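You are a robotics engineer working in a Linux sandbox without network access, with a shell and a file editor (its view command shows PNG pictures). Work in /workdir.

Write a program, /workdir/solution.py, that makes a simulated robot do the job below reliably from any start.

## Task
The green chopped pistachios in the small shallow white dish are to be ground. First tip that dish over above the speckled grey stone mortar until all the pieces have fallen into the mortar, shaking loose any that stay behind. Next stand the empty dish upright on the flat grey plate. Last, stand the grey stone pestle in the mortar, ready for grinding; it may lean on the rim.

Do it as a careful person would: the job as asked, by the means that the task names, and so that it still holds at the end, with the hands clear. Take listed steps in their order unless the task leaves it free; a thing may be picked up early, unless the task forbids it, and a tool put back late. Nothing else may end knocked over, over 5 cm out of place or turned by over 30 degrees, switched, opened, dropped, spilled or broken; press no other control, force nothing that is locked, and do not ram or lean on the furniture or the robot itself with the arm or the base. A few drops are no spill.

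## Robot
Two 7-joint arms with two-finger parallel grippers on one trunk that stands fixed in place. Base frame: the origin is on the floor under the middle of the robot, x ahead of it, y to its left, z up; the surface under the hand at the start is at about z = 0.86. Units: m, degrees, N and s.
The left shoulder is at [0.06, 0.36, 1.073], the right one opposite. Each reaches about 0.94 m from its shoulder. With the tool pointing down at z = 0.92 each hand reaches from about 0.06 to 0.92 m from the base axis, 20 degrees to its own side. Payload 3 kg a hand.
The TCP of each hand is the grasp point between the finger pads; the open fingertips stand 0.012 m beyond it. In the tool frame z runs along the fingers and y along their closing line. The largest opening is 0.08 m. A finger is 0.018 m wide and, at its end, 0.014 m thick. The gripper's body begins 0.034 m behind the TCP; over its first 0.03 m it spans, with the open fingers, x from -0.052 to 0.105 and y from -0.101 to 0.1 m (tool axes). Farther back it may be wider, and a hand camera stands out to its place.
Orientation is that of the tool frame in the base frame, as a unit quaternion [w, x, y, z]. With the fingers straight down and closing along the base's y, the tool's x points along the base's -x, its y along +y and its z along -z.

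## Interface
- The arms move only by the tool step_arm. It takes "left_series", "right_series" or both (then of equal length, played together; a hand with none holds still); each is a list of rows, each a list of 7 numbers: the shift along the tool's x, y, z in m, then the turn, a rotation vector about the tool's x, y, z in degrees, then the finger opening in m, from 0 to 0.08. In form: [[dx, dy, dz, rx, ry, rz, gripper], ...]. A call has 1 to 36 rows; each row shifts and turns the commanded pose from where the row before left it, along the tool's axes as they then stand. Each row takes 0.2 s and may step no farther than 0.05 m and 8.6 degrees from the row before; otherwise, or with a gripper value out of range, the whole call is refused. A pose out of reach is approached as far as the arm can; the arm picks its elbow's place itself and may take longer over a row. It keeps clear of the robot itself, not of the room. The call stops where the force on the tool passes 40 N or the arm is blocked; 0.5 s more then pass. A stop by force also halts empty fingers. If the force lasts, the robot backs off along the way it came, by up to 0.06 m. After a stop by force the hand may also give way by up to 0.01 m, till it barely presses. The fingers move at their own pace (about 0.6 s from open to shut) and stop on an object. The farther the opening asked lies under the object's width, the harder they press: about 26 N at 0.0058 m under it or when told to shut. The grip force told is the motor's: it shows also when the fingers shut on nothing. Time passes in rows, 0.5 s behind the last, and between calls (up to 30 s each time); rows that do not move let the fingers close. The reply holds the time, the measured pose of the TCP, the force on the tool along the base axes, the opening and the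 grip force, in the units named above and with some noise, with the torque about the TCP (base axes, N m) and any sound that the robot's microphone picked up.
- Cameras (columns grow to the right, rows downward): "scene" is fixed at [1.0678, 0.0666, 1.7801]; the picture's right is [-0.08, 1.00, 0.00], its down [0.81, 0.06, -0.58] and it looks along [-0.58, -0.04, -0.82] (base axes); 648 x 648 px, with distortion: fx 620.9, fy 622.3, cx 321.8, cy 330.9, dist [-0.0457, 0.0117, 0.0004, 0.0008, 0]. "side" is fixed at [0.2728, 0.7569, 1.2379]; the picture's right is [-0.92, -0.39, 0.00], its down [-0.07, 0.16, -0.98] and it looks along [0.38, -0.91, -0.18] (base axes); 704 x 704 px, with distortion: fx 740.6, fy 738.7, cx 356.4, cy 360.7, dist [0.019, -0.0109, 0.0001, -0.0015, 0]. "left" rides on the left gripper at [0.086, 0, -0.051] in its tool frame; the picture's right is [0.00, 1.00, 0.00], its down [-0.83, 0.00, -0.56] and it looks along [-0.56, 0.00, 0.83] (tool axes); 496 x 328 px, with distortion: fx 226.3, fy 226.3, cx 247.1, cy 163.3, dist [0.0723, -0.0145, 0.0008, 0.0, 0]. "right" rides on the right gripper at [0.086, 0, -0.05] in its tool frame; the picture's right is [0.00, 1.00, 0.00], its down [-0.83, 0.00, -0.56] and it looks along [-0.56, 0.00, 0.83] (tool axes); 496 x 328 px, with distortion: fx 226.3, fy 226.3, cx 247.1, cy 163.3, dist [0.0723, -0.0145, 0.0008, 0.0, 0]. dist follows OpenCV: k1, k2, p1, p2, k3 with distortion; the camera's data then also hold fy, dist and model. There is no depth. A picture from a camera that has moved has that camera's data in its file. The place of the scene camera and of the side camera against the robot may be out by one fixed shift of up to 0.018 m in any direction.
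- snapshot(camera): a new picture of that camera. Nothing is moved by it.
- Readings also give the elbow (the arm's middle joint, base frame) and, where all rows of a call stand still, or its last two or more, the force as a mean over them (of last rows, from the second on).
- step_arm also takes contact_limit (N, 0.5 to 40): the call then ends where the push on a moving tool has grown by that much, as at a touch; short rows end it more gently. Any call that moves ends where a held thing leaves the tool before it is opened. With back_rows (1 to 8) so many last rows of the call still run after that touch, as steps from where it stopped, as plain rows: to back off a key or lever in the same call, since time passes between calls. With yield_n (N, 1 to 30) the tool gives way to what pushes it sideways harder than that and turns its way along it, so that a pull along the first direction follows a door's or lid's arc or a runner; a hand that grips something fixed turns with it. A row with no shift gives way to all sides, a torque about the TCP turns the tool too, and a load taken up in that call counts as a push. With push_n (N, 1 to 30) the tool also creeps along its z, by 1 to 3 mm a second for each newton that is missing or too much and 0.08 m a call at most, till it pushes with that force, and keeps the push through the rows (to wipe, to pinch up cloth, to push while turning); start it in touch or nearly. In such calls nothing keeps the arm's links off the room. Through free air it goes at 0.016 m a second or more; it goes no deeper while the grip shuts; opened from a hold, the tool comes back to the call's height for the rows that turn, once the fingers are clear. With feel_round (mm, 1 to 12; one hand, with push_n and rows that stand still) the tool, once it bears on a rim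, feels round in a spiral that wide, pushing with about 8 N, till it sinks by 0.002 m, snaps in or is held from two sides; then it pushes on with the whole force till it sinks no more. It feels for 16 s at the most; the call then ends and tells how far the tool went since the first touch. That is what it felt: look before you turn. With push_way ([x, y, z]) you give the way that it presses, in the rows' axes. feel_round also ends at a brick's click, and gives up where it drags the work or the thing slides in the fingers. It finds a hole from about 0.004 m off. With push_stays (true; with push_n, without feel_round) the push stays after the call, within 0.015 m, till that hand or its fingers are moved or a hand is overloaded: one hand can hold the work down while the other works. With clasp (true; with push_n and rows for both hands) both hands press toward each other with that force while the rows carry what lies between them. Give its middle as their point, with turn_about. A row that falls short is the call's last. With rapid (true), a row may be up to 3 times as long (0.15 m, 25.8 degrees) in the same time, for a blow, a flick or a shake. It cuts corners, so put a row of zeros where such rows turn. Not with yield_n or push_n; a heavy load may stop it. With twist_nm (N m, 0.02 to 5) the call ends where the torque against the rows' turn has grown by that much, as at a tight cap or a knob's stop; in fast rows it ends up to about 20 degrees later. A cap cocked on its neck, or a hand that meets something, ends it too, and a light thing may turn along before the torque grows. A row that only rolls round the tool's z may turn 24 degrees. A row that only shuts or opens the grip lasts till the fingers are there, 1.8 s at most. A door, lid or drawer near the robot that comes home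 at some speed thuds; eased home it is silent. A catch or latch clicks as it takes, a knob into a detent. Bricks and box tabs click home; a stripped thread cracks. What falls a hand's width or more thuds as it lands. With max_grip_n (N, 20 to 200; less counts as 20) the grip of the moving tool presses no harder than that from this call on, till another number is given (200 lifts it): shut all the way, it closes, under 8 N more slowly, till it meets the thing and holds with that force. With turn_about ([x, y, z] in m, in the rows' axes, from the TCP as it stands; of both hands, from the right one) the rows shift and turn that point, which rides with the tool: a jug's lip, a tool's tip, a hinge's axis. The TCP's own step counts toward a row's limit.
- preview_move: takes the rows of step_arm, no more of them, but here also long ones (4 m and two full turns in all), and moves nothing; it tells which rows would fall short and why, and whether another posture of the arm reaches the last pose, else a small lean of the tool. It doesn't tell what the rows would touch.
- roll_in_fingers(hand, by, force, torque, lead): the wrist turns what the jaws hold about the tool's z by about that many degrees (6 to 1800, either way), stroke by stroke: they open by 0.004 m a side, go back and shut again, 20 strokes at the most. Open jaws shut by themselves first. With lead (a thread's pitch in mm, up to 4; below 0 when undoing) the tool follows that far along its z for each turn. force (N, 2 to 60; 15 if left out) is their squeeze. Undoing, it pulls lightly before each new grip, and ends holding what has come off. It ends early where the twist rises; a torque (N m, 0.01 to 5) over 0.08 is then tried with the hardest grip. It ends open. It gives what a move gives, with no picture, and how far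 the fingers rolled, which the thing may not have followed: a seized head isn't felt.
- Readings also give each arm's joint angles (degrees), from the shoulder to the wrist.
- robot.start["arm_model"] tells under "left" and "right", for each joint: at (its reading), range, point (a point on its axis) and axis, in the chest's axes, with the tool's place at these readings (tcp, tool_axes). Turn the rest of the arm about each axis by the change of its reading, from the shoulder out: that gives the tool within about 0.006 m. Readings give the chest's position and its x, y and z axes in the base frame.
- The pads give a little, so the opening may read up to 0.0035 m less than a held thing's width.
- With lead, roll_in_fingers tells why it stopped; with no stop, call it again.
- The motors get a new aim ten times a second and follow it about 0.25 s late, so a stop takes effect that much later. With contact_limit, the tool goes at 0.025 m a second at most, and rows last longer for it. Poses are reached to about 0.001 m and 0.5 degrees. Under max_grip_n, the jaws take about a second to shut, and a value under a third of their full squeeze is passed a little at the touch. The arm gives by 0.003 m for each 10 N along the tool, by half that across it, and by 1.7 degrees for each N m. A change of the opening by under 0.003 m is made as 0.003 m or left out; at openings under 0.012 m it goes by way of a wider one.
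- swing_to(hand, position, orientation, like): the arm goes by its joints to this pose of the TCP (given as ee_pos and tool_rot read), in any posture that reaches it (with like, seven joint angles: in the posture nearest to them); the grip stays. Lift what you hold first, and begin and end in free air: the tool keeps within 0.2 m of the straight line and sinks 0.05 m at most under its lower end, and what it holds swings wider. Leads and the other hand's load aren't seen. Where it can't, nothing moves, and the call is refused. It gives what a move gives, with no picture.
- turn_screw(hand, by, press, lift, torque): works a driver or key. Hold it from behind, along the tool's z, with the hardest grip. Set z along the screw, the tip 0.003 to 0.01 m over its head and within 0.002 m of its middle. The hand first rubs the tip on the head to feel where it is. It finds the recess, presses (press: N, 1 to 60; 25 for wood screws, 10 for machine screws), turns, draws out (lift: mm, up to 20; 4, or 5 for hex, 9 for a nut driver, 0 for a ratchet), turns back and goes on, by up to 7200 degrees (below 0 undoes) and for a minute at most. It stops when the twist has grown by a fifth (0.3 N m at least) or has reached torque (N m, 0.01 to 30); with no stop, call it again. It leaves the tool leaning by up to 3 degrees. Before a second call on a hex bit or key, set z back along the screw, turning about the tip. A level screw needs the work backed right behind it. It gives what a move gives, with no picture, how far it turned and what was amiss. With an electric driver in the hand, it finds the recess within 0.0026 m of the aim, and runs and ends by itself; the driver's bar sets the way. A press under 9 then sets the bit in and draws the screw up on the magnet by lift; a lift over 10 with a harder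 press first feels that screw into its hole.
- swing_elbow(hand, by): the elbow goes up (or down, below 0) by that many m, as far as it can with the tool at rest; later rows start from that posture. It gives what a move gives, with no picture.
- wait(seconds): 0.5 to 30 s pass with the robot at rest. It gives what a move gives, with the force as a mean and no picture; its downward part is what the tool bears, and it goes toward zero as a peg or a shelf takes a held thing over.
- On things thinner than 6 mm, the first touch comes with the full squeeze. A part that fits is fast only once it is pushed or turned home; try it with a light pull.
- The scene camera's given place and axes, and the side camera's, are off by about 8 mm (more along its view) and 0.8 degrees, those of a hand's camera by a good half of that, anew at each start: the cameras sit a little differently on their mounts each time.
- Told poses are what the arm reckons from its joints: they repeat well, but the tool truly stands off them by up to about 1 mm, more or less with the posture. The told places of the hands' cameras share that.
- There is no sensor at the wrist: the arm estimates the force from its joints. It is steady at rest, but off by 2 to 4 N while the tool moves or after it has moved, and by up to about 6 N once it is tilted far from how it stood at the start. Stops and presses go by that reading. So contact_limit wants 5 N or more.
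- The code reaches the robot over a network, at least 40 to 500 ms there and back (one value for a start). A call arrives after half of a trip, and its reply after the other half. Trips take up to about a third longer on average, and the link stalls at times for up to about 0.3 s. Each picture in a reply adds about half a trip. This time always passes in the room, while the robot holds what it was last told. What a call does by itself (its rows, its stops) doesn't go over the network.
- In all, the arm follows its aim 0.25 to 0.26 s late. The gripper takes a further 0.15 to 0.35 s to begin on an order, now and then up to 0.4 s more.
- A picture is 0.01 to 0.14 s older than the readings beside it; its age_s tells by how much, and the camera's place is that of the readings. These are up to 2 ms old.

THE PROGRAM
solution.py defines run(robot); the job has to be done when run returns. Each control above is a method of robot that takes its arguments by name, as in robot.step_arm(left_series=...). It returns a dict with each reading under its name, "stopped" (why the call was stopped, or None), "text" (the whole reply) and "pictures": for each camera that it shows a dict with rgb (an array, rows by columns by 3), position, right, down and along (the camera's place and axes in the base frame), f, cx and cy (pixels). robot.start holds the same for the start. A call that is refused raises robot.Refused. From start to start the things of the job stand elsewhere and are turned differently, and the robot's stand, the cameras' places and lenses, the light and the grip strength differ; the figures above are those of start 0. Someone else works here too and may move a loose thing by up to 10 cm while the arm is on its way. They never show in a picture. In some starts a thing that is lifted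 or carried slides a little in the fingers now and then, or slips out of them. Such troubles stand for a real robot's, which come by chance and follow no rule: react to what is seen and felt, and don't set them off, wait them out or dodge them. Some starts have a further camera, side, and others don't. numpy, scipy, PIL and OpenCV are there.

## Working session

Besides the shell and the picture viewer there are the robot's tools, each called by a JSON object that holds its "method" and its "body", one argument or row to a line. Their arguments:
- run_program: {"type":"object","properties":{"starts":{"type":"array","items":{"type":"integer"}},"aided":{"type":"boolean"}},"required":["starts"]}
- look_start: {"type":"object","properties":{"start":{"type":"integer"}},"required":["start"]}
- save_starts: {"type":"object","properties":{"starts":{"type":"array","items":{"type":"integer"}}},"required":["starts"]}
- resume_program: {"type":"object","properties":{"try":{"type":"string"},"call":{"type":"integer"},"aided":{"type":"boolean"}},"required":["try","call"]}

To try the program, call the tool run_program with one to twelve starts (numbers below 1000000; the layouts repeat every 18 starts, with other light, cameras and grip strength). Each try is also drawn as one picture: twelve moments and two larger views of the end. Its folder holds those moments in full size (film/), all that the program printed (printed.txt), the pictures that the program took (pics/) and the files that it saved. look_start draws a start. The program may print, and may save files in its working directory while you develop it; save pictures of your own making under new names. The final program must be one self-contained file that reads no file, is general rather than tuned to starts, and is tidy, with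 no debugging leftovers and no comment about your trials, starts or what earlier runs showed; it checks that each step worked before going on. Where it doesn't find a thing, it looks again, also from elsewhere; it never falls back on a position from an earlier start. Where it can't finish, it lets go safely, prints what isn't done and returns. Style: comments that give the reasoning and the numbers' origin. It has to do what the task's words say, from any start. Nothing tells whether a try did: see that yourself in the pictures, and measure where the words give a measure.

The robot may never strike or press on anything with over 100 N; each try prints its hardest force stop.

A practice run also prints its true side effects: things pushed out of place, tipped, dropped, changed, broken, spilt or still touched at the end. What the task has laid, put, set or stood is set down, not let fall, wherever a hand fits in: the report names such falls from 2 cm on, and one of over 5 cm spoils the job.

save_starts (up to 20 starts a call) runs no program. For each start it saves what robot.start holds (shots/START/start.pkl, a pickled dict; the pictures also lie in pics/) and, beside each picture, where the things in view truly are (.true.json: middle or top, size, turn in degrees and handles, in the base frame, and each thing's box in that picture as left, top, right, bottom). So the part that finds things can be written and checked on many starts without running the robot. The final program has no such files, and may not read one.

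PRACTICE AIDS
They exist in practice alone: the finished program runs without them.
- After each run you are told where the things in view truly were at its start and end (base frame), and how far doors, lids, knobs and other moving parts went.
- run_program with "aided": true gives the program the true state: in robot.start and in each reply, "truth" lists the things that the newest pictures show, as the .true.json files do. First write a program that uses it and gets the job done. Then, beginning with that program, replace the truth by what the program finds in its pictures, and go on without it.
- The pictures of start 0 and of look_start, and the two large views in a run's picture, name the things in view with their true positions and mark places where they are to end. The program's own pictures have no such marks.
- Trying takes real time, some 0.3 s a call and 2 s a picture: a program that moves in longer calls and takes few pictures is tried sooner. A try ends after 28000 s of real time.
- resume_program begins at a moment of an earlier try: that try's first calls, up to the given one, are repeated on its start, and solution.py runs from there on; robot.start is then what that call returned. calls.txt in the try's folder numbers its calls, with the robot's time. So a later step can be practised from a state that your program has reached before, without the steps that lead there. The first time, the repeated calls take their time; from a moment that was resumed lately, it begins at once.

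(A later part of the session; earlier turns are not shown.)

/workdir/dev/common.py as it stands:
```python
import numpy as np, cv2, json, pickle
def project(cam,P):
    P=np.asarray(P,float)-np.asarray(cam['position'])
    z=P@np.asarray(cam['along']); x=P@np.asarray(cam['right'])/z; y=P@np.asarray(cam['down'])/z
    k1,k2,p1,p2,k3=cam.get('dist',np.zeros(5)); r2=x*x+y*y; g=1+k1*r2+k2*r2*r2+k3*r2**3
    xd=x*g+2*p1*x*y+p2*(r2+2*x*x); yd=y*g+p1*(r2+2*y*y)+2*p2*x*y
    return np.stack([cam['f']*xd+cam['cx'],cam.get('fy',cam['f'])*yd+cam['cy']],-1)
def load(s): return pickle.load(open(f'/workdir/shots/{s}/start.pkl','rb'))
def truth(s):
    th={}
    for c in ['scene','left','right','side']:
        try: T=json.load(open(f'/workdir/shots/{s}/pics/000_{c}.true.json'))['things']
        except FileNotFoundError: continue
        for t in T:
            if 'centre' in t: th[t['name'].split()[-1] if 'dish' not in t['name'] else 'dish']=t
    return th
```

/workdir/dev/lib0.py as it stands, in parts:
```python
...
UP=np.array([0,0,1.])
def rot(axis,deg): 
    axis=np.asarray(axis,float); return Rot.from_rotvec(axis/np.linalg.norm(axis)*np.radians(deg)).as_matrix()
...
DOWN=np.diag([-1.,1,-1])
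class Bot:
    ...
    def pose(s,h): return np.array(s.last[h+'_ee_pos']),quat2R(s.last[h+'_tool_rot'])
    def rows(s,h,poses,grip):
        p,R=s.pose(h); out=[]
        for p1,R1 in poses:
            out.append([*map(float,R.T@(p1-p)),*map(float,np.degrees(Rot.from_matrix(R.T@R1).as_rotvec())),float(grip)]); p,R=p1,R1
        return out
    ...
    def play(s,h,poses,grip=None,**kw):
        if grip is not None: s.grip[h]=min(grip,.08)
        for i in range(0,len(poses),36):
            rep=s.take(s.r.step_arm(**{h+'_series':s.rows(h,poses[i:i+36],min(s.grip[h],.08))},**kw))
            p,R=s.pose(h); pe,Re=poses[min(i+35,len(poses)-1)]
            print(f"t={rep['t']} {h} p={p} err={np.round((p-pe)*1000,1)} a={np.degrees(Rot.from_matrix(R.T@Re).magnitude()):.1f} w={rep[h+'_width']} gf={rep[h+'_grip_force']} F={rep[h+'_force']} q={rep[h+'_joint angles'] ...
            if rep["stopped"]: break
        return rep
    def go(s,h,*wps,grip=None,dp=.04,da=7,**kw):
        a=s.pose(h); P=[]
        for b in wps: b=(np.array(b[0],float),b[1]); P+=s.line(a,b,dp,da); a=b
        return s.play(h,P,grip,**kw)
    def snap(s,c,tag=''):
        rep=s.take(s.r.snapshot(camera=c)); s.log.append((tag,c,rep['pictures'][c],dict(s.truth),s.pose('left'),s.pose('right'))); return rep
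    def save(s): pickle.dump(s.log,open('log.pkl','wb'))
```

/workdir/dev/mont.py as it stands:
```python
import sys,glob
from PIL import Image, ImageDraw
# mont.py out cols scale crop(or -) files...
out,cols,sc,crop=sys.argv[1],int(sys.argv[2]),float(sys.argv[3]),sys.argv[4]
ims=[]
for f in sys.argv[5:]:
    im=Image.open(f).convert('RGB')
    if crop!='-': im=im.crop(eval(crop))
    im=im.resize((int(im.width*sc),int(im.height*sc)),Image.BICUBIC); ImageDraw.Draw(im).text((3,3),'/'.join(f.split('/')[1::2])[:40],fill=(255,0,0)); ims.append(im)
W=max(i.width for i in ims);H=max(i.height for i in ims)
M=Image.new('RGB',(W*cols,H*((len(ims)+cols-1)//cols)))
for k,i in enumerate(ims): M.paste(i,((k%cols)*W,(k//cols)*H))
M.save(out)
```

```bash
cd /workdir; R=$(ls -d runs/* | tail -1); echo $R; grep -e '##' -e '===' -e "^{" -e 'gf=2' -e '^\[' $R/printed.txt | sed "s/'name'.*'centre'//; s/'size': [^]]*]//; s/q=[^]]*]//" | cut -c1-200
```

```text
runs/003_start0
===== 15 0 0.89 [-4.10364677e-01 -9.11921505e-01  3.02614864e-18] [ 0.23602265 -0.10621019 -0.96592583]
t=8.0 left p=[0.7442 0.0726 0.8914] err=[ 0.  -0.5  0.4] a=0.2 w=0.0035 gf=26.0 F=[3.0, 0.4, 0.4]  stop=None
t=9.7 left p=[0.745  0.072  0.9146] err=[ 0.6  0.1 -0.4] a=0.6 w=0.0035 gf=26.4 F=[1.5, 1.9, -1.7]  stop=None
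## [-0.0016  0.0009 -0.0026] 1 11.0
t=12.0 left p=[0.7437 0.0719 0.892 ] err=[-0.7 -0.   0. ] a=0.3 w=0.0035 gf=25.8 F=[0.9, 0.3, 1.0]  stop=None
{: [0.78, 0.056, 0.875], , 'yaw': 11.0, 'tilt': 0, 'foot_top_z': [0.86, 0.89]}
===== 15 0 0.893 [-4.10364677e-01 -9.11921505e-01  3.02614864e-18] [ 0.23602265 -0.10621019 -0.96592583]
t=18.8 left p=[0.7416 0.073  0.8941] err=[ 0.1 -0.1  0.4] a=0.1 w=0.0032 gf=25.7 F=[1.3, 2.5, 0.0]  stop=None
t=20.5 left p=[0.7416 0.0733 0.9177] err=[-0.   0.  -0.3] a=0.4 w=0.0032 gf=26.0 F=[2.5, 2.1, 0.9]  stop=None
## [-0.001   0.001  -0.0017] 1 11.0
t=22.9 left p=[0.7419 0.0732 0.895 ] err=[ 0.3 -0.1  0. ] a=0.4 w=0.0032 gf=26.0 F=[0.9, 2.4, 0.4]  stop=None
{: [0.779, 0.057, 0.875], , 'yaw': 11.0, 'tilt': 0, 'foot_top_z': [0.86, 0.89]}
===== 22 0 0.89 [-4.10364677e-01 -9.11921505e-01  1.96597526e-17] [ 0.34161181 -0.15372531 -0.92718385]
t=29.9 left p=[0.7415 0.0744 0.8901] err=[-0.1 -0.2 -0.1] a=0.1 w=0.003 gf=26.2 F=[1.2, 1.0, 0.0]  stop=None
t=31.8 left p=[0.7416 0.0743 0.9148] err=[ 0.4  0.3 -0.2] a=0.1 w=0.003 gf=25.5 F=[0.2, 2.6, -1.6]  stop=None
## [0.0006 0.0007 0.0032] 6 13.0
t=34.1 left p=[0.7409 0.073  0.8916] err=[-0.3 -1.  -0.4] a=0.1 w=0.003 gf=26.0 F=[1.5, 0.3, 0.1]  stop=None
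{: [0.781, 0.056, 0.875], , 'yaw': 13.0, 'tilt': 0, 'foot_top_z': [0.86, 0.89]}
===== 8 0 0.89 [-4.10364677e-01 -9.11921505e-01  2.12428910e-18] [ 0.12691494 -0.05711172 -0.99026807]
t=41.8 left p=[0.7441 0.0716 0.8935] err=[ 1.1 -1.2  3.5] a=0.7 w=0.0035 gf=26.1 F=[1.2, -0.2, 2.3]  stop=None
t=43.5 left p=[0.7424 0.0743 0.911 ] err=[-1.1  1.4 -4. ] a=0.7 w=0.0027 gf=26.1 F=[2.0, 1.6, -1.1]  stop=None
## [-0.0029  0.0016 -0.006 ] 8 14.0
t=45.8 left p=[0.744  0.0722 0.8963] err=[ 0.5 -0.7  4.3] a=0.6 w=0.003 gf=26.4 F=[-0.8, 3.2, 6.6]  stop=None
{: [0.777, 0.058, 0.875], , 'yaw': 14.0, 'tilt': 0, 'foot_top_z': [0.86, 0.89]}
===== 15 18 0.891 [-0.31734499 -0.90010964 -0.2984875 ] [ 0.35128054  0.18078735 -0.91865005]
t=54.0 left p=[0.7395 0.0752 0.8917] err=[0.3 0.  0.5] a=0.2 w=0.0038 gf=25.5 F=[2.5, 2.3, 2.7]  stop=None
t=55.9 left p=[0.7388 0.075  0.9153] err=[-0.3 -0.  -0.7] a=0.2 w=0.0035 gf=25.6 F=[1.2, 0.2, -1.0]  stop=None
## [-0.0007  0.003  -0.0023] 2 18.0
t=58.2 left p=[0.7401 0.0748 0.8935] err=[ 1.  -0.2  0.5] a=0.1 w=0.0035 gf=26.6 F=[2.5, 0.0, -0.1]  stop=None
{: [0.776, 0.061, 0.875], , 'yaw': 18.0, 'tilt': 0, 'foot_top_z': [0.86, 0.89]}
===== 15 0 0.887 [-4.10364677e-01 -9.11921505e-01  3.02614864e-18] [ 0.23602265 -0.10621019 -0.96592583]
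t=65.4 left p=[0.7391 0.0774 0.8898] err=[0.5 0.  2. ] a=0.4 w=0.003 gf=26.0 F=[1.9, 0.9, 4.0]  stop=None
t=67.2 left p=[0.7384 0.0776 0.9099] err=[-0.7 -0.  -2.1] a=0.5 w=0.003 gf=25.5 F=[1.7, 2.4, -1.9]  stop=None
## [-0.0013  0.     -0.0039] 2 15.0
t=69.6 left p=[0.7398 0.0776 0.8908] err=[ 0.7 -0.   1.8] a=0.2 w=0.003 gf=26.1 F=[2.1, 1.2, 2.0]  stop=None
{: [0.775, 0.061, 0.875], , 'yaw': 15.0, 'tilt': 0, 'foot_top_z': [0.86, 0.89]}
t=83.0 left p=[0.7956 0.1894 0.9716] err=[ 0.  -0.1  0.1] a=0.0 w=0.0 gf=20.8 F=[0.8, 1.0, -1.1]  stop=None
{: [0.776, 0.217, 0.879], , 'yaw': 166.0, 'tilt': 0, 'foot_top_z': [0.86, 0.899], 'handles': [[0.805, 0.209, 0.876]]}
[0.9, 1.0, -1.1]
t=86.4 left p=[0.7954 0.1918 0.9655] err=[-14.3 -15.9  46.5] a=11.3 w=0.0 gf=20.7 F=[0.0, -0.2, 2.2]  stop=None
{: [0.776, 0.217, 0.879], , 'yaw': 166.0, 'tilt': 0, 'foot_top_z': [0.86, 0.899], 'handles': [[0.805, 0.209, 0.876]]}
[0.0, -0.1, 2.3]
t=90.1 left p=[0.7952 0.1927 0.9684] err=[-14.5 -15.  -90.6] a=10.7 w=0.0 gf=20.1 F=[2.4, -0.2, 2.3]  stop=None
t=94.1 left p=[0.5953 0.0698 1.0792] err=[ 0.2  0.3 -0.7] a=0.3 w=0.0 gf=20.5 F=[1.2, 1.1, -0.2]  stop=None
{: [0.776, 0.217, 0.879], , 'yaw': 166.0, 'tilt': 0, 'foot_top_z': [0.86, 0.899], 'handles': [[0.805, 0.209, 0.876]]}
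t=97.0 left p=[0.5942 0.0686 1.0112] err=[-0.9 -0.9  1.3] a=0.3 w=0.0 gf=20.3 F=[2.9, 2.1, 0.7]  stop=None
{: [0.776, 0.217, 0.879], , 'yaw': 166.0, 'tilt': 0, 'foot_top_z': [0.86, 0.899], 'handles': [[0.805, 0.209, 0.876]]}
t=101.3 left p=[0.5957 0.0696 0.9692] err=[ 0.6  0.1 -0.7] a=0.3 w=0.0 gf=20.4 F=[3.1, 2.5, 1.3]  stop=None
{: [0.776, 0.217, 0.879], , 'yaw': 166.0, 'tilt': 0, 'foot_top_z': [0.86, 0.899], 'handles': [[0.805, 0.209, 0.876]]} [0.59505426 0.06946779 0.96994242]
{: [0.776, 0.217, 0.879], , 'yaw': 166.0, 'tilt': 0, 'foot_top_z': [0.86, 0.899], 'handles': [[0.805, 0.209, 0.876]]}
```

```bash
cd /workdir; R=runs/003_start0; python3 -c "
import pickle
for tag,c,cam,T,L,Rr in pickle.load(open('$R/log.pkl','rb')): print(c,L[0],T['mortar']['centre'])
" | uniq -f 4 ; grep -n 't=7[0-9]\|t=8[01]' $R/printed.txt | cut -c1-200; sed -n '1,3p;50,56p' $R/calls.txt | cut -c1-200
```

```text
left [0.745  0.072  0.9146] [0.546, 0.083, 0.905]
left [0.7424 0.0743 0.911 ] [0.546, 0.083, 0.905]
left [0.7429 0.0731 0.9153] [0.546, 0.083, 0.905]
left [0.5957 0.0696 0.9692] [0.589, 0.142, 0.905]
53:t=71.0 left p=[0.7394 0.0776 0.8889] err=[-0.4  0.  -1.9] a=0.6 w=0.02 gf=0.1 F=[0.7, 1.2, -0.6] q=[18.0, 38.6, 5.1, 94.6, -4.3, 32.3, 90.7] stop=None
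54:t=72.5 left p=[0.7388 0.0778 0.9171] err=[-0.3  0.2  0.1] a=0.1 w=0.02 gf=0.0 F=[1.5, 3.7, -0.7] q=[18.1, 35.8, 5.1, 95.0, -4.1, 34.3, 90.6] stop=None
56:t=76.9 left p=[0.7942 0.18   1.0109] err=[-15.5 -27.7   1.9] a=18.5 w=0.0599 gf=0.0 F=[1.6, 0.8, 0.5] q=[9.2, 62.9, 12.4, 27.3, -7.0, 99.4, 17.4] stop=None
57:t=78.6 left p=[0.7939 0.1828 1.0012] err=[-15.8 -24.9  82.2] a=16.6 w=0.0599 gf=0.0 F=[0.5, 1.2, 1.2] q=[9.3, 64.1, 12.1, 26.3, -7.1, 99.9, 15.2] stop=None
58:t=81.0 left p=[0.7956 0.1895 0.9715] err=[-14.1 -18.2  92.5] a=12.7 w=0.0599 gf=0.0 F=[0.8, 1.0, -1.0] q=[9.4, 66.9, 11.5, 25.3, -8.0, 99.5, 11.2] stop=None
1 3.1 s step_arm
2 6.7 s step_arm
3 8.0 s step_arm
50 76.9 s step_arm
51 77.3 s snapshot
52 78.6 s step_arm
53 79.1 s snapshot
54 81.0 s step_arm
55 83.0 s step_arm
56 83.5 s snapshot
```

```bash
cd /workdir; R=runs/003_start0; python3 -c "
import pickle
for tag,c,cam,T,L,Rr in pickle.load(open('$R/log.pkl','rb'))[-13:]: print(c,L[0],T['mortar']['centre'])
" 
```

```text
left [0.7942 0.18   1.0109] [0.546, 0.083, 0.905]
left [0.7939 0.1828 1.0012] [0.546, 0.083, 0.905]
left [0.7956 0.1894 0.9716] [0.546, 0.083, 0.905]
left [0.7954 0.1918 0.9655] [0.546, 0.083, 0.905]
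side [0.7954 0.1918 0.9655] [0.546, 0.083, 0.905]
left [0.5953 0.0698 1.0792] [0.546, 0.083, 0.905]
side [0.5953 0.0698 1.0792] [0.546, 0.083, 0.905]
left [0.5942 0.0686 1.0112] [0.546, 0.083, 0.905]
side [0.5942 0.0686 1.0112] [0.546, 0.083, 0.905]
left [0.5957 0.0696 0.9692] [0.589, 0.142, 0.905]
side [0.5957 0.0696 0.9692] [0.589, 0.142, 0.905]
left [0.5577 0.0802 1.1142] [0.589, 0.142, 0.905]
side [0.5577 0.0802 1.1142] [0.589, 0.142, 0.905]
```

```bash
cd /workdir; cat > dev/e3.py <<'E'
def run(robot):
    b=Bot(robot); T=dict(b.truth)
    m=np.array(T['mortar']['centre'])
    b.go('right',([m[0]-.02,m[1]-.33,1.12],rot([0,0,1],90)@DOWN@rot([0,1,0],-12)))
    P=b.truth['pestle']; c=np.array(P['centre']); a=np.array(P['handles'][0])-c; a[2]=0; a/=np.linalg.norm(a)
    x=a; z=-UP; R0=np.c_[x,np.cross(z,x),z]; R=rot(np.cross(UP,a),8)@R0
    tcp=c+a*.033; tcp[2]=.877
    r=robot.preview_move(left_series=b.rows('left',[(tcp+UP*.1,R),(tcp,R),(tcp+[.4,0,0],R),(tcp+UP*.2,rot(UP,179)@R)],.08)); print(r)
    r=robot.preview_move(left_series=b.rows('left',[(tcp+UP*.1,R),(tcp,R)],.08)); print(r)
    b.go('left',(tcp+UP*.13,R),grip=.06); b.snap('left')
    b.go('left',(tcp+UP*.04,R)); b.snap('left')
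    b.go('left',(tcp,R),dp=.01); b.play('left',[b.pose('left')],grip=0); b.snap('left');print(b.truth['pestle']); print(robot.wait(seconds=.5)['left_force'])
    b.go('left',(tcp+UP*.04,R),dp=.008); b.snap('left'); print(b.truth['pestle']);print(robot.wait(seconds=.5)['left_force'])
    b.go('left',(tcp+UP*.18,R),dp=.02); b.snap('right'); print(b.truth['pestle'])
    bulb=c-a*.056
    Q=rot(np.cross(a,UP),56)
    for dz in (.10,.03):
        B=np.array([m[0],m[1],.9045+dz])
        b.go('left',(B+Q@(tcp-bulb),Q@R),dp=.02,da=5); b.snap('left'); b.snap('right');print(b.truth['pestle'],B+Q@(c-bulb))
    B=np.array([m[0],m[1],.9045-.01])
    b.go('left',(B+Q@(tcp-bulb),Q@R),dp=.004,contact_limit=6); b.snap('left'); b.snap('right');print(b.truth['pestle'],B+Q@(tcp-bulb))
    b.play('left',[b.pose('left')],grip=.045); b.snap('right');print(b.truth['pestle'])
    p,R=b.pose('left'); b.go('left',(p-R[:,2]*.06,R),(p-R[:,2]*.06+UP*.1,R),dp=.015); b.snap('left'); b.snap('right'); b.snap('scene');print(b.truth['pestle'])
    b.save()
E
cat dev/lib0.py dev/e3.py > solution.py
```

```text
(no output)
```

{"method": "run_program", "body": {
  "starts": [8],
  "aided": true
}}

```text
start 8: the program ran to its end; ended at 29 s after 31 calls; force stops 0; side effects: none; picture: runs/004_start8/film.png
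truly, at the start (base frame, m): dish of chopped pistachios middle [0.727, 0.062, 0.875], turned 16.0 degrees; mortar middle [0.565, -0.019, 0.905], turned 82.0 degrees; side plate middle [0.558, -0.267, 0.87], turned -122.0 degrees; pestle middle [0.583, 0.19, 0.879], turned -17.0 degrees; mortar top [0.565, -0.019, 0.884], turned 82.0 degrees
truly, at the end (base frame, m): dish of chopped pistachios middle [0.727, 0.062, 0.875], turned 16.0 degrees; mortar middle [0.565, -0.019, 0.905], turned 82.0 degrees; side plate middle [0.558, -0.267, 0.87], turned -122.0 degrees; pestle middle [0.485, 0.001, 0.932], turned 155.0 degrees; mortar top [0.565, -0.019, 0.884], turned 82.0 degrees; pinch bowl middle [0.863, -0.161, 0.881], turned -90.0 degrees; ramekin of semolina middle [0.92, 0.06, 0.883], turned -90.0 degrees; mixing bowl middle [0.9, -0.35, 0.919], turned -90.0 degrees; fluted ramekin middle [0.937, -0.13, 0.879], turned -90.0 degrees
truly, parts that move: utensil drawer slides from 0 (shut) to 340 (open) mm: 0 at the start, 0 to 0 on the way, 0 at the end
9, 2.7, 139.6, -0.8, 26.4, 0.8] stop=None
{'name': 'pestle', 'centre': [0.58, 0.191, 0.901], 'size': [0.151, 0.039, 0.039], 'yaw': -17.0, 'tilt': 24, 'foot_top_z': [0.853, 0.95], 'handles': [[0.553, 0.199, 0.91]]}
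[-1.2, -1.0, -2.7]
t=17.0 left p=[0.5512 0.2004 1.0561] err=[-0.4  0.3 -0.9] a=0.2 w=0.0267 gf=20.3 F=[0.3, 0.6, -3.9] q=[15.1, -8.2, 2.9, 132.6, 0.4, 47.5, 0.0] stop=None
{'name': 'pestle', 'centre': [0.55, 0.2, 1.014], 'size': [0.151, 0.039, 0.039], 'yaw': -15.0, 'tilt': 82, 'foot_top_z': [0.936, 1.091], 'handles': [[0.543, 0.203, 1.043]]}
t=20.3 left p=[ 0.5143 -0.0039  1.0778] err=[-1.7 -0.6  0.6] a=0.3 w=0.0267 gf=19.9 F=[-0.2, 1.0, -1.6] q=[26.4, 42.9, 12.1, 55.9, 9.0, 127.0, 23.1] stop=None
{'name': 'pestle', 'centre': [0.498, 0.001, 1.044], 'size': [0.151, 0.039, 0.039], 'yaw': 162.0, 'tilt': 108, 'foot_top_z': [0.966, 1.121], 'handles': [[0.504, 0.0, 1.073]]} [ 0.53518741 -0.00941738  1.0509261 ]
t=22.0 left p=[ 0.516  -0.0029  1.0069] err=[-0.   0.4 -0.3] a=0.2 w=0.0267 gf=19.9 F=[-2.2, 2.4, -2.3] q=[26.2, 43.8, 11.5, 64.7, 7.7, 117.8, 20.7] stop=None
{'name': 'pestle', 'centre': [0.498, 0.003, 0.974], 'size': [0.151, 0.039, 0.039], 'yaw': 161.0, 'tilt': 111, 'foot_top_z': [0.896, 1.051], 'handles': [[0.505, 0.001, 1.003]]} [ 0.53518741 -0.00941738  0.9809261 ]
t=24.6 left p=[ 0.5157 -0.0033  0.9849] err=[-0.3 -0.  17.7] a=0.3 w=0.0267 gf=20.1 F=[-0.6, 1.8, -0.5] q=[26.3, 44.5, 11.4, 66.6, 7.3, 115.1, 20.1] stop=stopped in row 7 (left hand): the force on the tool changed by as much as was asked; the commanded pose now lies on the row's line, as far along as the tool got
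{'name': 'pestle', 'centre': [0.493, 0.004, 0.953], 'size': [0.151, 0.039, 0.039], 'yaw': 162.0, 'tilt': 117, 'foot_top_z': [0.877, 1.029], 'handles': [[0.503, 0.001, 0.981]]} [ 0.51604075 -0.0032631   0.96716596]
t=26.1 left p=[ 0.5167 -0.0029  0.985 ] err=[1.  0.4 0.1] a=0.5 w=0.0448 gf=0.1 F=[-0.3, 1.4, 2.4] q=[26.2, 44.5, 11.3, 66.6, 7.6, 115.0, 20.4] stop=None
{'name': 'pestle', 'centre': [0.485, 0.001, 0.932], 'size': [0.151, 0.039, 0.039], 'yaw': 155.0, 'tilt': 113, 'foot_top_z': [0.854, 1.01], 'handles': [[0.493, -0.003, 0.961]]}
t=28.1 left p=[ 0.5534 -0.0147  1.0196] err=[  -5.8    1.7 -105.6] a=0.2 w=0.0448 gf=0.1 F=[-0.6, 0.5, 2.7] q=[28.5, 63.9, 12.4, 27.0, 6.4, 135.0, 23.8] stop=None
{'name': 'pestle', 'centre': [0.485, 0.001, 0.932], 'size': [0.151, 0.039, 0.039], 'yaw': 155.0, 'tilt': 113, 'foot_top_z': [0.854, 1.01], 'handles': [[0.493, -0.003, 0.961]]}
```

```bash
cd /workdir; R=$(ls -d runs/* | tail -1); echo $R; head -3 $R/printed.txt | cut -c1-1500; python3 dev/mont.py pics/a.png 4 1 - $(ls $R/pics/*left.png | tail -n +2) $(ls $R/pics/*right.png | tail -n +3|head -5)
```

```text
runs/004_start8
t=3.2 right p=[ 0.5445 -0.3493  1.1209] err=[-0.5 -0.3  0.9] a=0.4 w=0.0799 gf=0.0 F=[-0.7, -1.6, 1.2] q=[19.6, -13.4, -21.0, 125.6, 8.0, 67.4, -94.3] stop=None
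{'stopped': None, 'text': 'left hand would fall short: row 3, 4 (row 3: the arm is stretched; short by 0.072 m and 0.0 degrees; another posture of the arm reaches the last pose)', 'left hand would fall short': 'row 3, 4 (row 3: the arm is stretched; short by 0.072 m and 0.0 degrees; another posture of the arm reaches the last pose)', 'truth': [{'name': 'dish of chopped pistachios', 'centre': [0.727, 0.062, 0.875], 'size': [0.085, 0.083, 0.03], 'yaw': 16.0, 'tilt': 0, 'foot_top_z': [0.86, 0.89]}, {'name': 'mortar', 'centre': [0.565, -0.019, 0.905], 'size': [0.13, 0.127, 0.09], 'yaw': 82.0, 'tilt': 0, 'foot_top_z': [0.86, 0.95]}, {'name': 'side plate', 'centre': [0.558, -0.267, 0.87], 'size': [0.2, 0.197, 0.02], 'yaw': -122.0, 'tilt': 0, 'foot_top_z': [0.86, 0.88]}, {'name': 'pestle', 'centre': [0.583, 0.19, 0.879], 'size': [0.151, 0.039, 0.039], 'yaw': -17.0, 'tilt': 0, 'foot_top_z': [0.86, 0.899], 'handles': [[0.555, 0.199, 0.876]]}, {'name': 'mortar', 'top': [0.565, -0.019, 0.884], 'size': [0.056, 0.056], 'yaw': 82.0}, {'name': 'mixing bowl', 'centre': [0.9, -0.35, 0.919], 'size': [0.28, 0.28, 0.115], 'yaw': -90.0, 'tilt': 0, 'foot_top_z': [0.862, 0.977]}, {'name': 'pinch bowl', 'centre': [0.863, -0.161, 0.881], 'size': [0.064, 0.063, 0.042], 'yaw': -90.0, 'tilt': 0, 'foot_top_z': [0.86, 0.902]}], 'pictures': {}}
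{'stopped': None, 'text': 'every row is in reach', 'every row is in reach': '', 'truth': [{'name': 'dish of chopped pistachios', 'centre': [0.727, 0.062, 0.875], 'size': [0.085, 0.083, 0.03], 'yaw': 16.0, 'tilt': 0, 'foot_top_z': [0.86, 0.89]}, {'name': 'mortar', 'centre': [0.565, -0.019, 0.905], 'size': [0.13, 0.127, 0.09], 'yaw': 82.0, 'tilt': 0, 'foot_top_z': [0.86, 0.95]}, {'name': 'side plate', 'centre': [0.558, -0.267, 0.87], 'size': [0.2, 0.197, 0.02], 'yaw': -122.0, 'tilt': 0, 'foot_top_z': [0.86, 0.88]}, {'name': 'pestle', 'centre': [0.583, 0.19, 0.879], 'size': [0.151, 0.039, 0.039], 'yaw': -17.0, 'tilt': 0, 'foot_top_z': [0.86, 0.899], 'handles': [[0.555, 0.199, 0.876]]}, {'name': 'mortar', 'top': [0.565, -0.019, 0.884], 'size': [0.056, 0.056], 'yaw': 82.0}, {'name': 'mixing bowl', 'centre': [0.9, -0.35, 0.919], 'size': [0.28, 0.28, 0.115], 'yaw': -90.0, 'tilt': 0, 'foot_top_z': [0.862, 0.977]}, {'name': 'pinch bowl', 'centre': [0.863, -0.161, 0.881], 'size': [0.064, 0.063, 0.042], 'yaw': -90.0, 'tilt': 0, 'foot_top_z': [0.86, 0.902]}], 'pictures': {}}
```

View /workdir/pics/a.png

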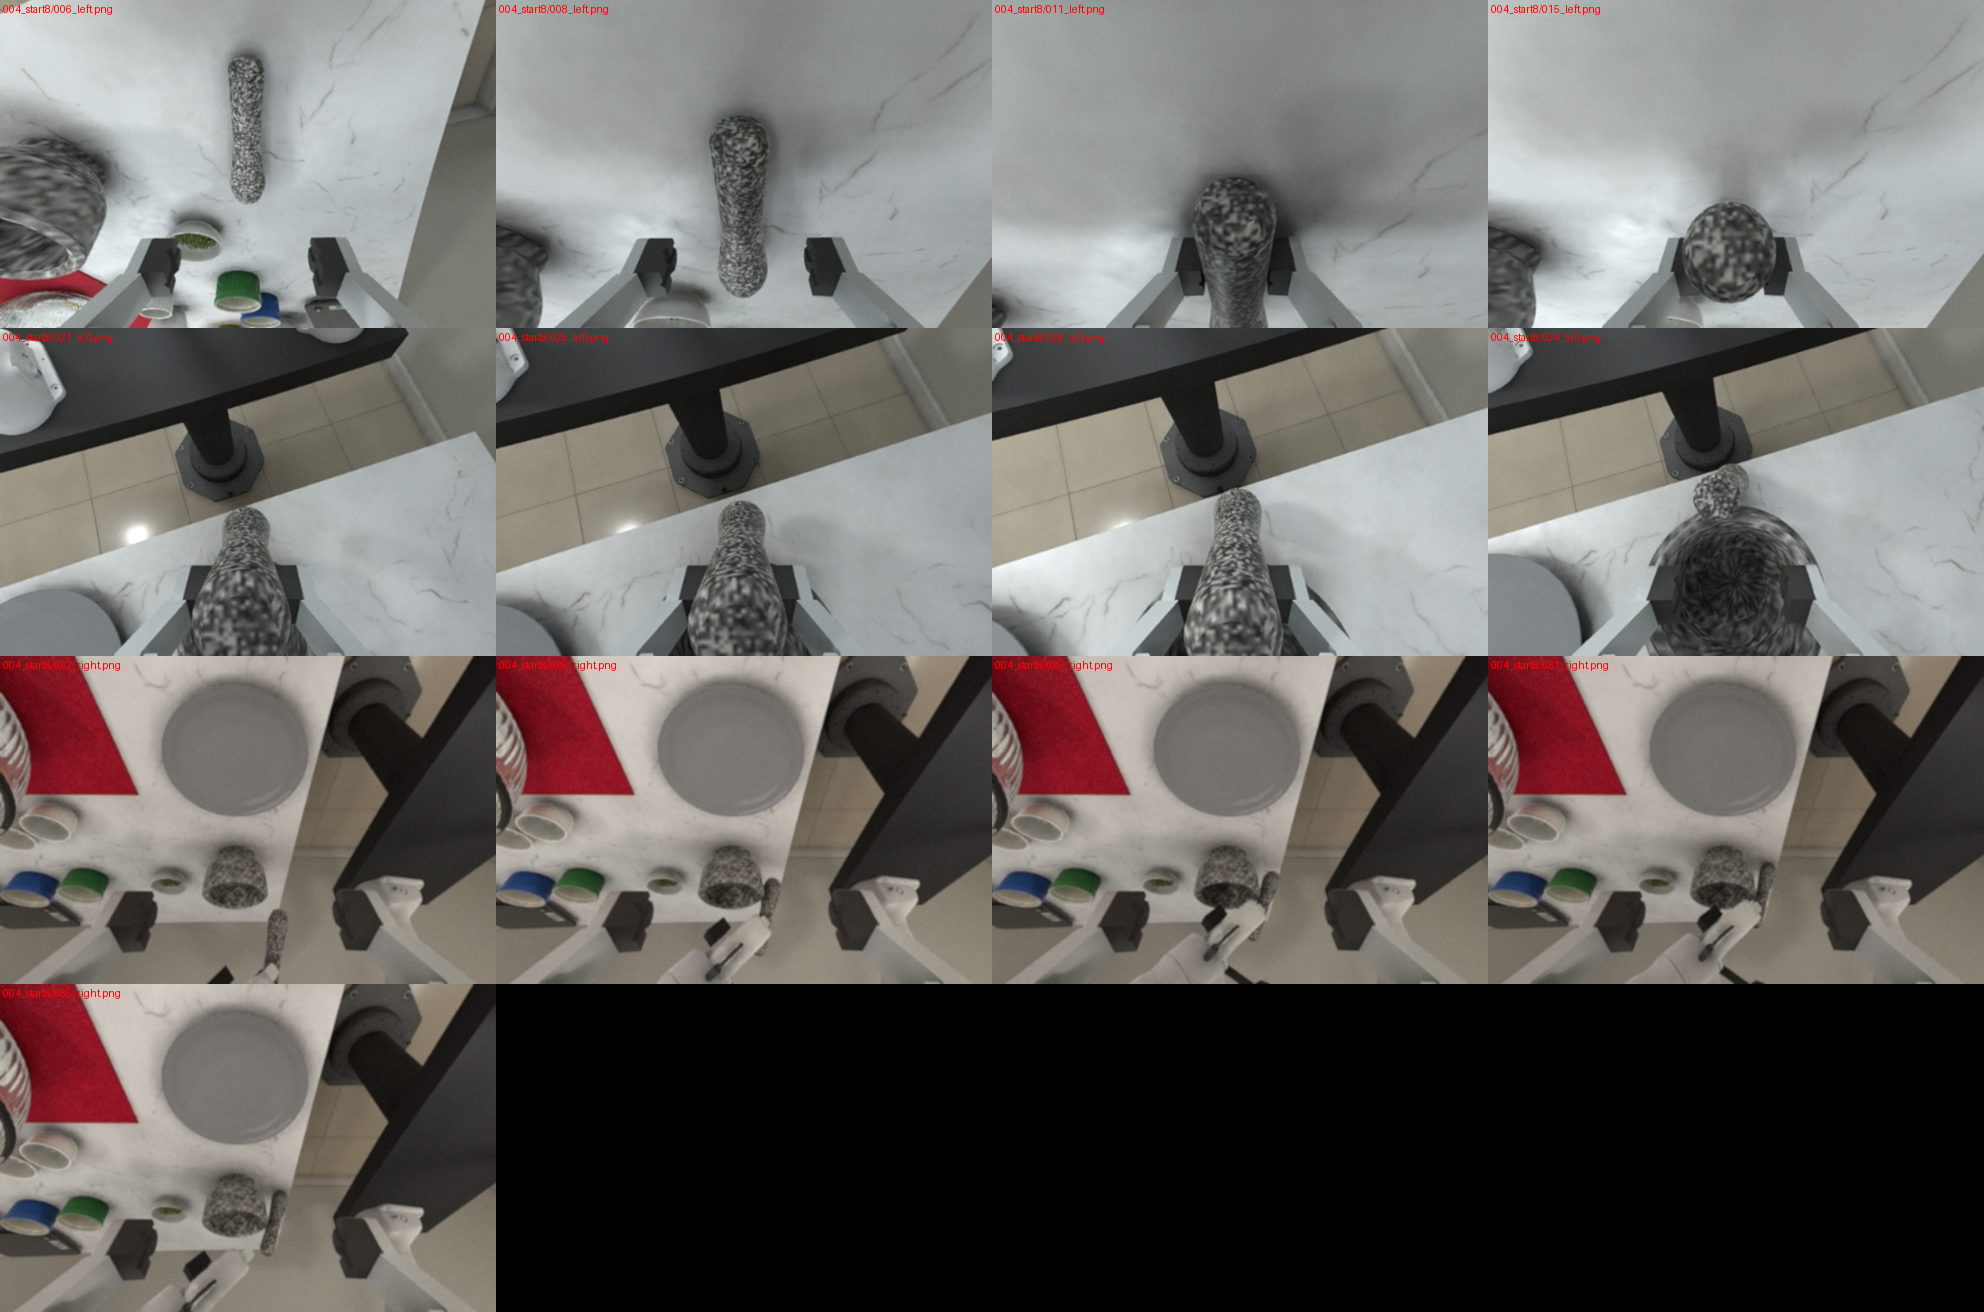

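```bash
cd /workdir
cat > dev/fing.py <<'E'
import sys; sys.path.insert(0,'dev')
from common import *
from scipy.spatial.transform import Rotation as Rot
ims=[]
for s,h in [(2,'left'),(13,'left'),(17,'left'),(5,'right')]:
    d=load(s); cam=d['pictures'][h]; q=d[h+'_tool_rot']; R=Rot.from_quat(q[1:]+q[:1]).as_matrix(); p=np.array(d[h+'_ee_pos'])
    im=cv2.resize(cam['rgb'][215:328,70:430],None,fx=2.6,fy=2.6,interpolation=cv2.INTER_CUBIC)
    im=np.clip(255*(im/255.)**.6,0,255).astype(np.uint8)
    for sg in(-1,1):
        P=np.array([[x,sg*y,z] for x in(-.009,.009) for y in(.04,.054) for z in(-.008,.012)])
        uv=(project(cam,P@R.T+p)-[70,215]+.5)*2.6-.5
        for u in uv: cv2.circle(im,tuple(int(v) for v in u),2,(255,0,0),-1)
    ims.append(im)
cv2.imwrite('pics/a.png',np.vstack([np.hstack(ims[:2]),np.hstack(ims[2:])])[:,:,::-1])
for s in range(18):
    d=load(s)
    for h in('left','right'):
        cam=d['pictures'][h]; q=d[h+'_tool_rot']; R=Rot.from_quat(q[1:]+q[:1]).as_matrix(); p=np.array(d[h+'_ee_pos'])
        if s<4: print(np.round(R.T@(cam['position']-p),4),np.round(R.T@cam['along'],3),cam['f'],cam['cx'],cam['cy'],cam['dist'],cam['rgb'].shape)
E
python3 dev/fing.py
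```

```text
[ 0.086  -0.0004 -0.0506] [-0.563 -0.001  0.827] 226.3 247.1 163.3 [ 0.0723 -0.0145  0.0008  0.      0.    ] (328, 496, 3)
[ 0.0857  0.0009 -0.0504] [-0.564 -0.001  0.826] 226.3 247.1 163.3 [ 0.0723 -0.0145  0.0008  0.      0.    ] (328, 496, 3)
[ 0.0862 -0.0007 -0.0504] [-0.564 -0.001  0.826] 226.3 247.1 163.3 [ 0.0723 -0.0145  0.0008  0.      0.    ] (328, 496, 3)
[ 0.0853 -0.0004 -0.0507] [-0.563 -0.     0.827] 226.3 247.1 163.3 [ 0.0723 -0.0145  0.0008  0.      0.    ] (328, 496, 3)
[ 0.0854 -0.0007 -0.0502] [-0.563 -0.001  0.826] 226.3 247.1 163.3 [ 0.0723 -0.0145  0.0008  0.      0.    ] (328, 496, 3)
[ 0.0856  0.0006 -0.0507] [-0.563 -0.     0.827] 226.3 247.1 163.3 [ 0.0723 -0.0145  0.0008  0.      0.    ] (328, 496, 3)
[ 0.0866  0.0003 -0.0504] [-0.563  0.     0.827] 226.3 247.1 163.3 [ 0.0723 -0.0145  0.0008  0.      0.    ] (328, 496, 3)
[ 0.0862 -0.0011 -0.0506] [-0.563  0.     0.826] 226.3 247.1 163.3 [ 0.0723 -0.0145  0.0008  0.      0.    ] (328, 496, 3)
```

View /workdir/pics/a.png

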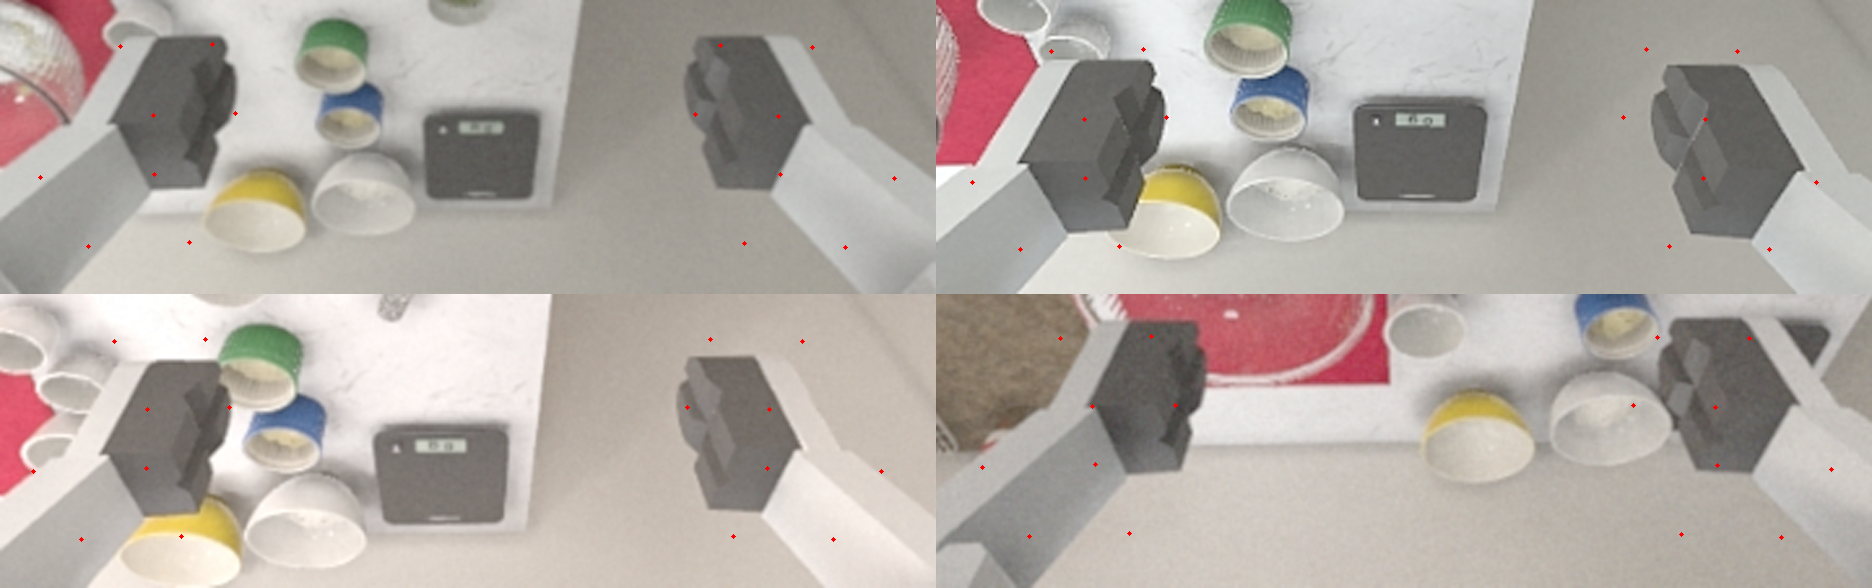

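```bash
cd /workdir; cat > dev/feat.py <<'E'
import sys; sys.path.insert(0,'dev')
from common import *
def G(a,s): return cv2.GaussianBlur(a,(0,0),s)
def feats(rgb):
    f=rgb.astype(np.float32)+4
    L=np.log(f.mean(2))
    a=G(L,.8); gx=cv2.Sobel(a,-1,1,0)/8; gy=cv2.Sobel(a,-1,0,1)/8
    xx,yy,xy=G(gx*gx,2),G(gy*gy,2),G(gx*gy,2)
    lm=np.sqrt(np.maximum((xx+yy)/2-np.sqrt(((xx-yy)/2)**2+xy**2),0))
    bp=cv2.medianBlur(np.abs(G(L,.7)-G(L,2.5)),5)
    return L,lm,bp
pics=[load(6)['pictures']['scene']['rgb'][320:648,60:556],load(12)['pictures']['scene']['rgb'][180:508,150:646],load(0)['pictures']['left']['rgb'],cv2.imread('runs/004_start8/pics/008_left.png')[:,:,::-1]]
rows=[[],[],[]]
for p in pics:
    L,lm,bp=feats(p); rows[0].append(p)
    rows[1].append(np.dstack([np.clip(lm/.03*255,0,255).astype(np.uint8)]*3)); rows[2].append(np.dstack([np.clip(bp/.05*255,0,255).astype(np.uint8)]*3))
cv2.imwrite('pics/a.png',np.vstack([np.hstack(r) for r in rows])[:,:,::-1])
E
python3 dev/feat.py
```

```text
(no output)
```

View /workdir/pics/a.png

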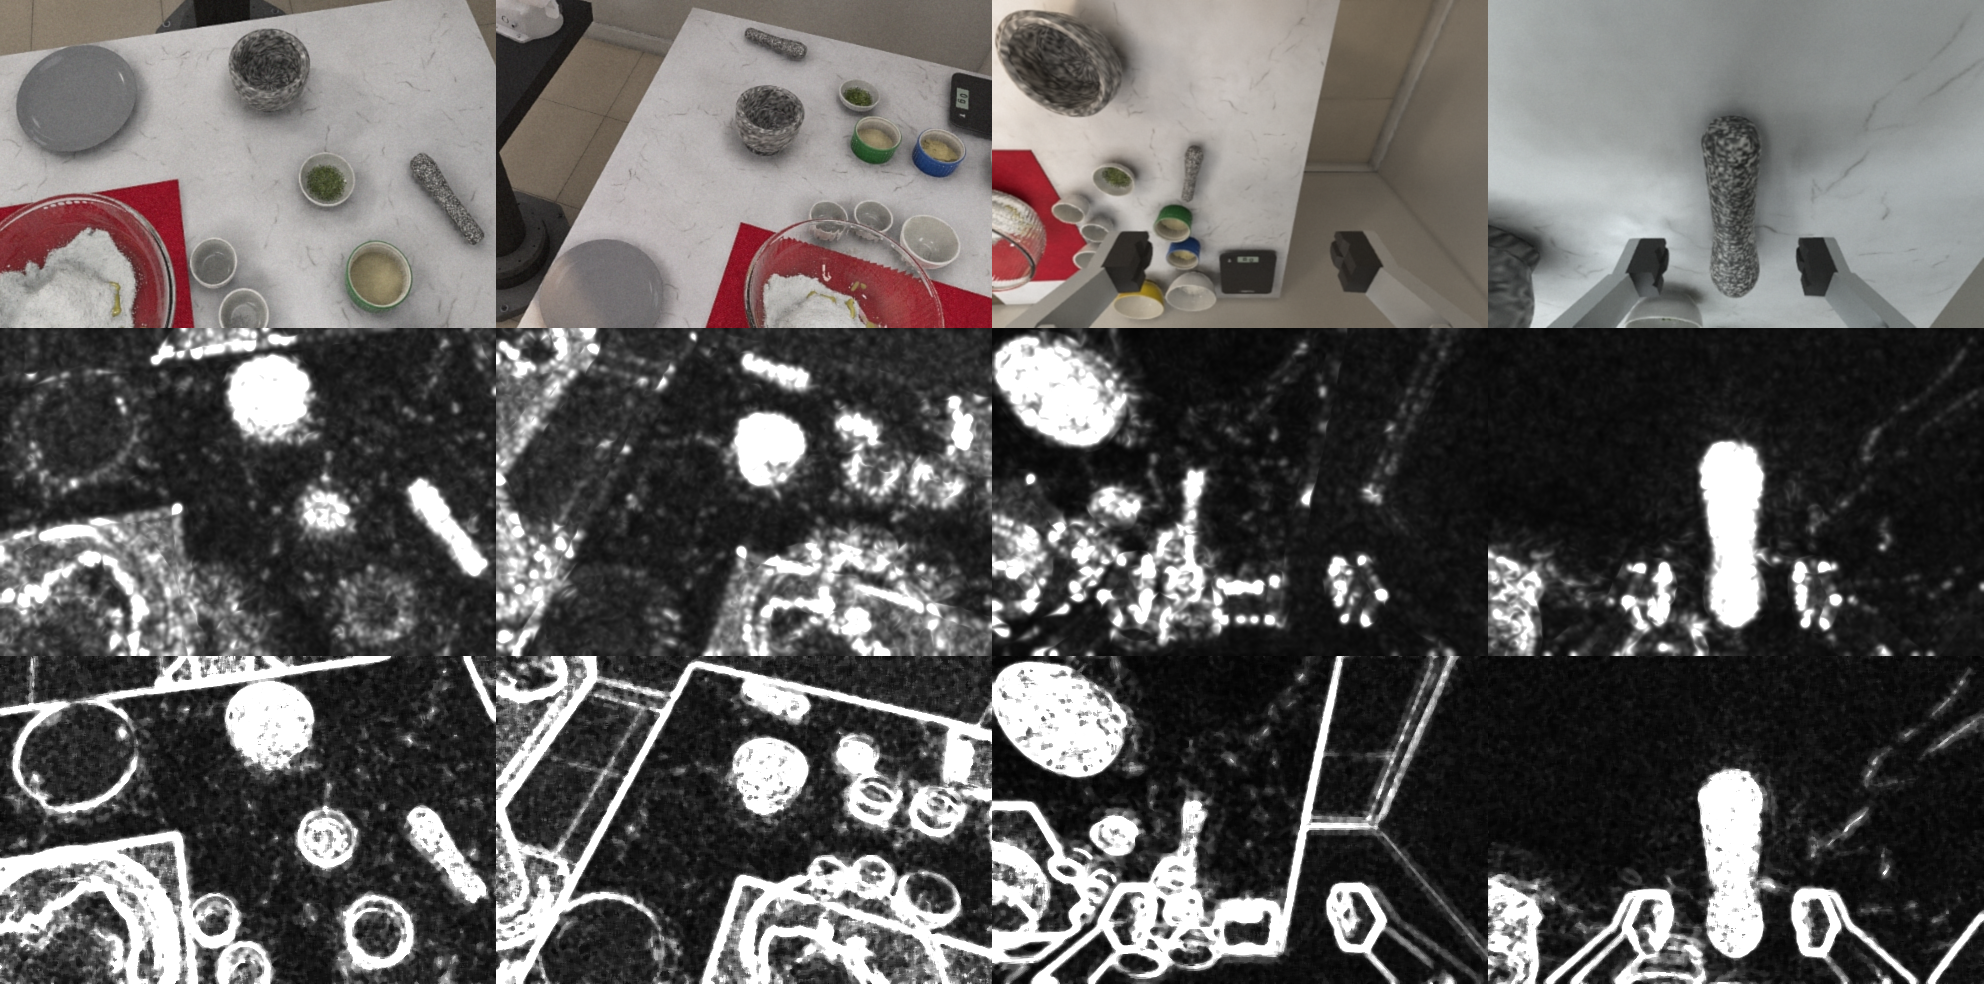

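{"method": "save_starts", "body": {
  "starts": [18,19,20,21,22,23,24,25,26,27,28,29,30,31,32,33,34,35,36,37]
}}

```text
shots/18: start.pkl, pics/000_scene.true.json, pics/000_right.true.json, pics/000_left.true.json, pics/000_side.true.json
shots/19: start.pkl, pics/000_scene.true.json, pics/000_right.true.json, pics/000_left.true.json, pics/000_side.true.json
shots/20: start.pkl, pics/000_scene.true.json, pics/000_right.true.json, pics/000_left.true.json, pics/000_side.true.json
shots/21: start.pkl, pics/000_scene.true.json, pics/000_right.true.json, pics/000_left.true.json, pics/000_side.true.json
shots/22: start.pkl, pics/000_scene.true.json, pics/000_right.true.json, pics/000_left.true.json, pics/000_side.true.json
shots/23: start.pkl, pics/000_scene.true.json, pics/000_right.true.json, pics/000_left.true.json, pics/000_side.true.json
shots/24: start.pkl, pics/000_scene.true.json, pics/000_right.true.json, pics/000_left.true.json, pics/000_side.true.json
shots/25: start.pkl, pics/000_scene.true.json, pics/000_right.true.json, pics/000_left.true.json, pics/000_side.true.json
shots/26: start.pkl, pics/000_scene.true.json, pics/000_right.true.json, pics/000_left.true.json, pics/000_side.true.json
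shots/27: start.pkl, pics/000_scene.true.json, pics/000_right.true.json, pics/000_left.true.json, pics/000_side.true.json
shots/28: start.pkl, pics/000_scene.true.json, pics/000_right.true.json, pics/000_left.true.json, pics/000_side.true.json
shots/29: start.pkl, pics/000_scene.true.json, pics/000_right.true.json, pics/000_left.true.json, pics/000_side.true.json
shots/30: start.pkl, pics/000_scene.true.json, pics/000_right.true.json, pics/000_left.true.json, pics/000_side.true.json
shots/31: start.pkl, pics/000_scene.true.json, pics/000_right.true.json, pics/000_left.true.json, pics/000_side.true.json
shots/32: start.pkl, pics/000_scene.true.json, pics/000_right.true.json, pics/000_left.true.json, pics/000_side.true.json
shots/33: start.pkl, pics/000_scene.true.json, pics/000_right.true.json, pics/000_left.true.json, pics/000_side.true.json
shots/34: start.pkl, pics/000_scene.true.json, pics/000_right.true.json, pics/000_left.true.json, pics/000_side.true.json
shots/35: start.pkl, pics/000_scene.true.json, pics/000_right.true.json, pics/000_left.true.json, pics/000_side.true.json
shots/36: start.pkl, pics/000_scene.true.json, pics/000_right.true.json, pics/000_left.true.json, pics/000_side.true.json
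shots/37: start.pkl, pics/000_scene.true.json, pics/000_right.true.json, pics/000_left.true.json, pics/000_side.true.json
```

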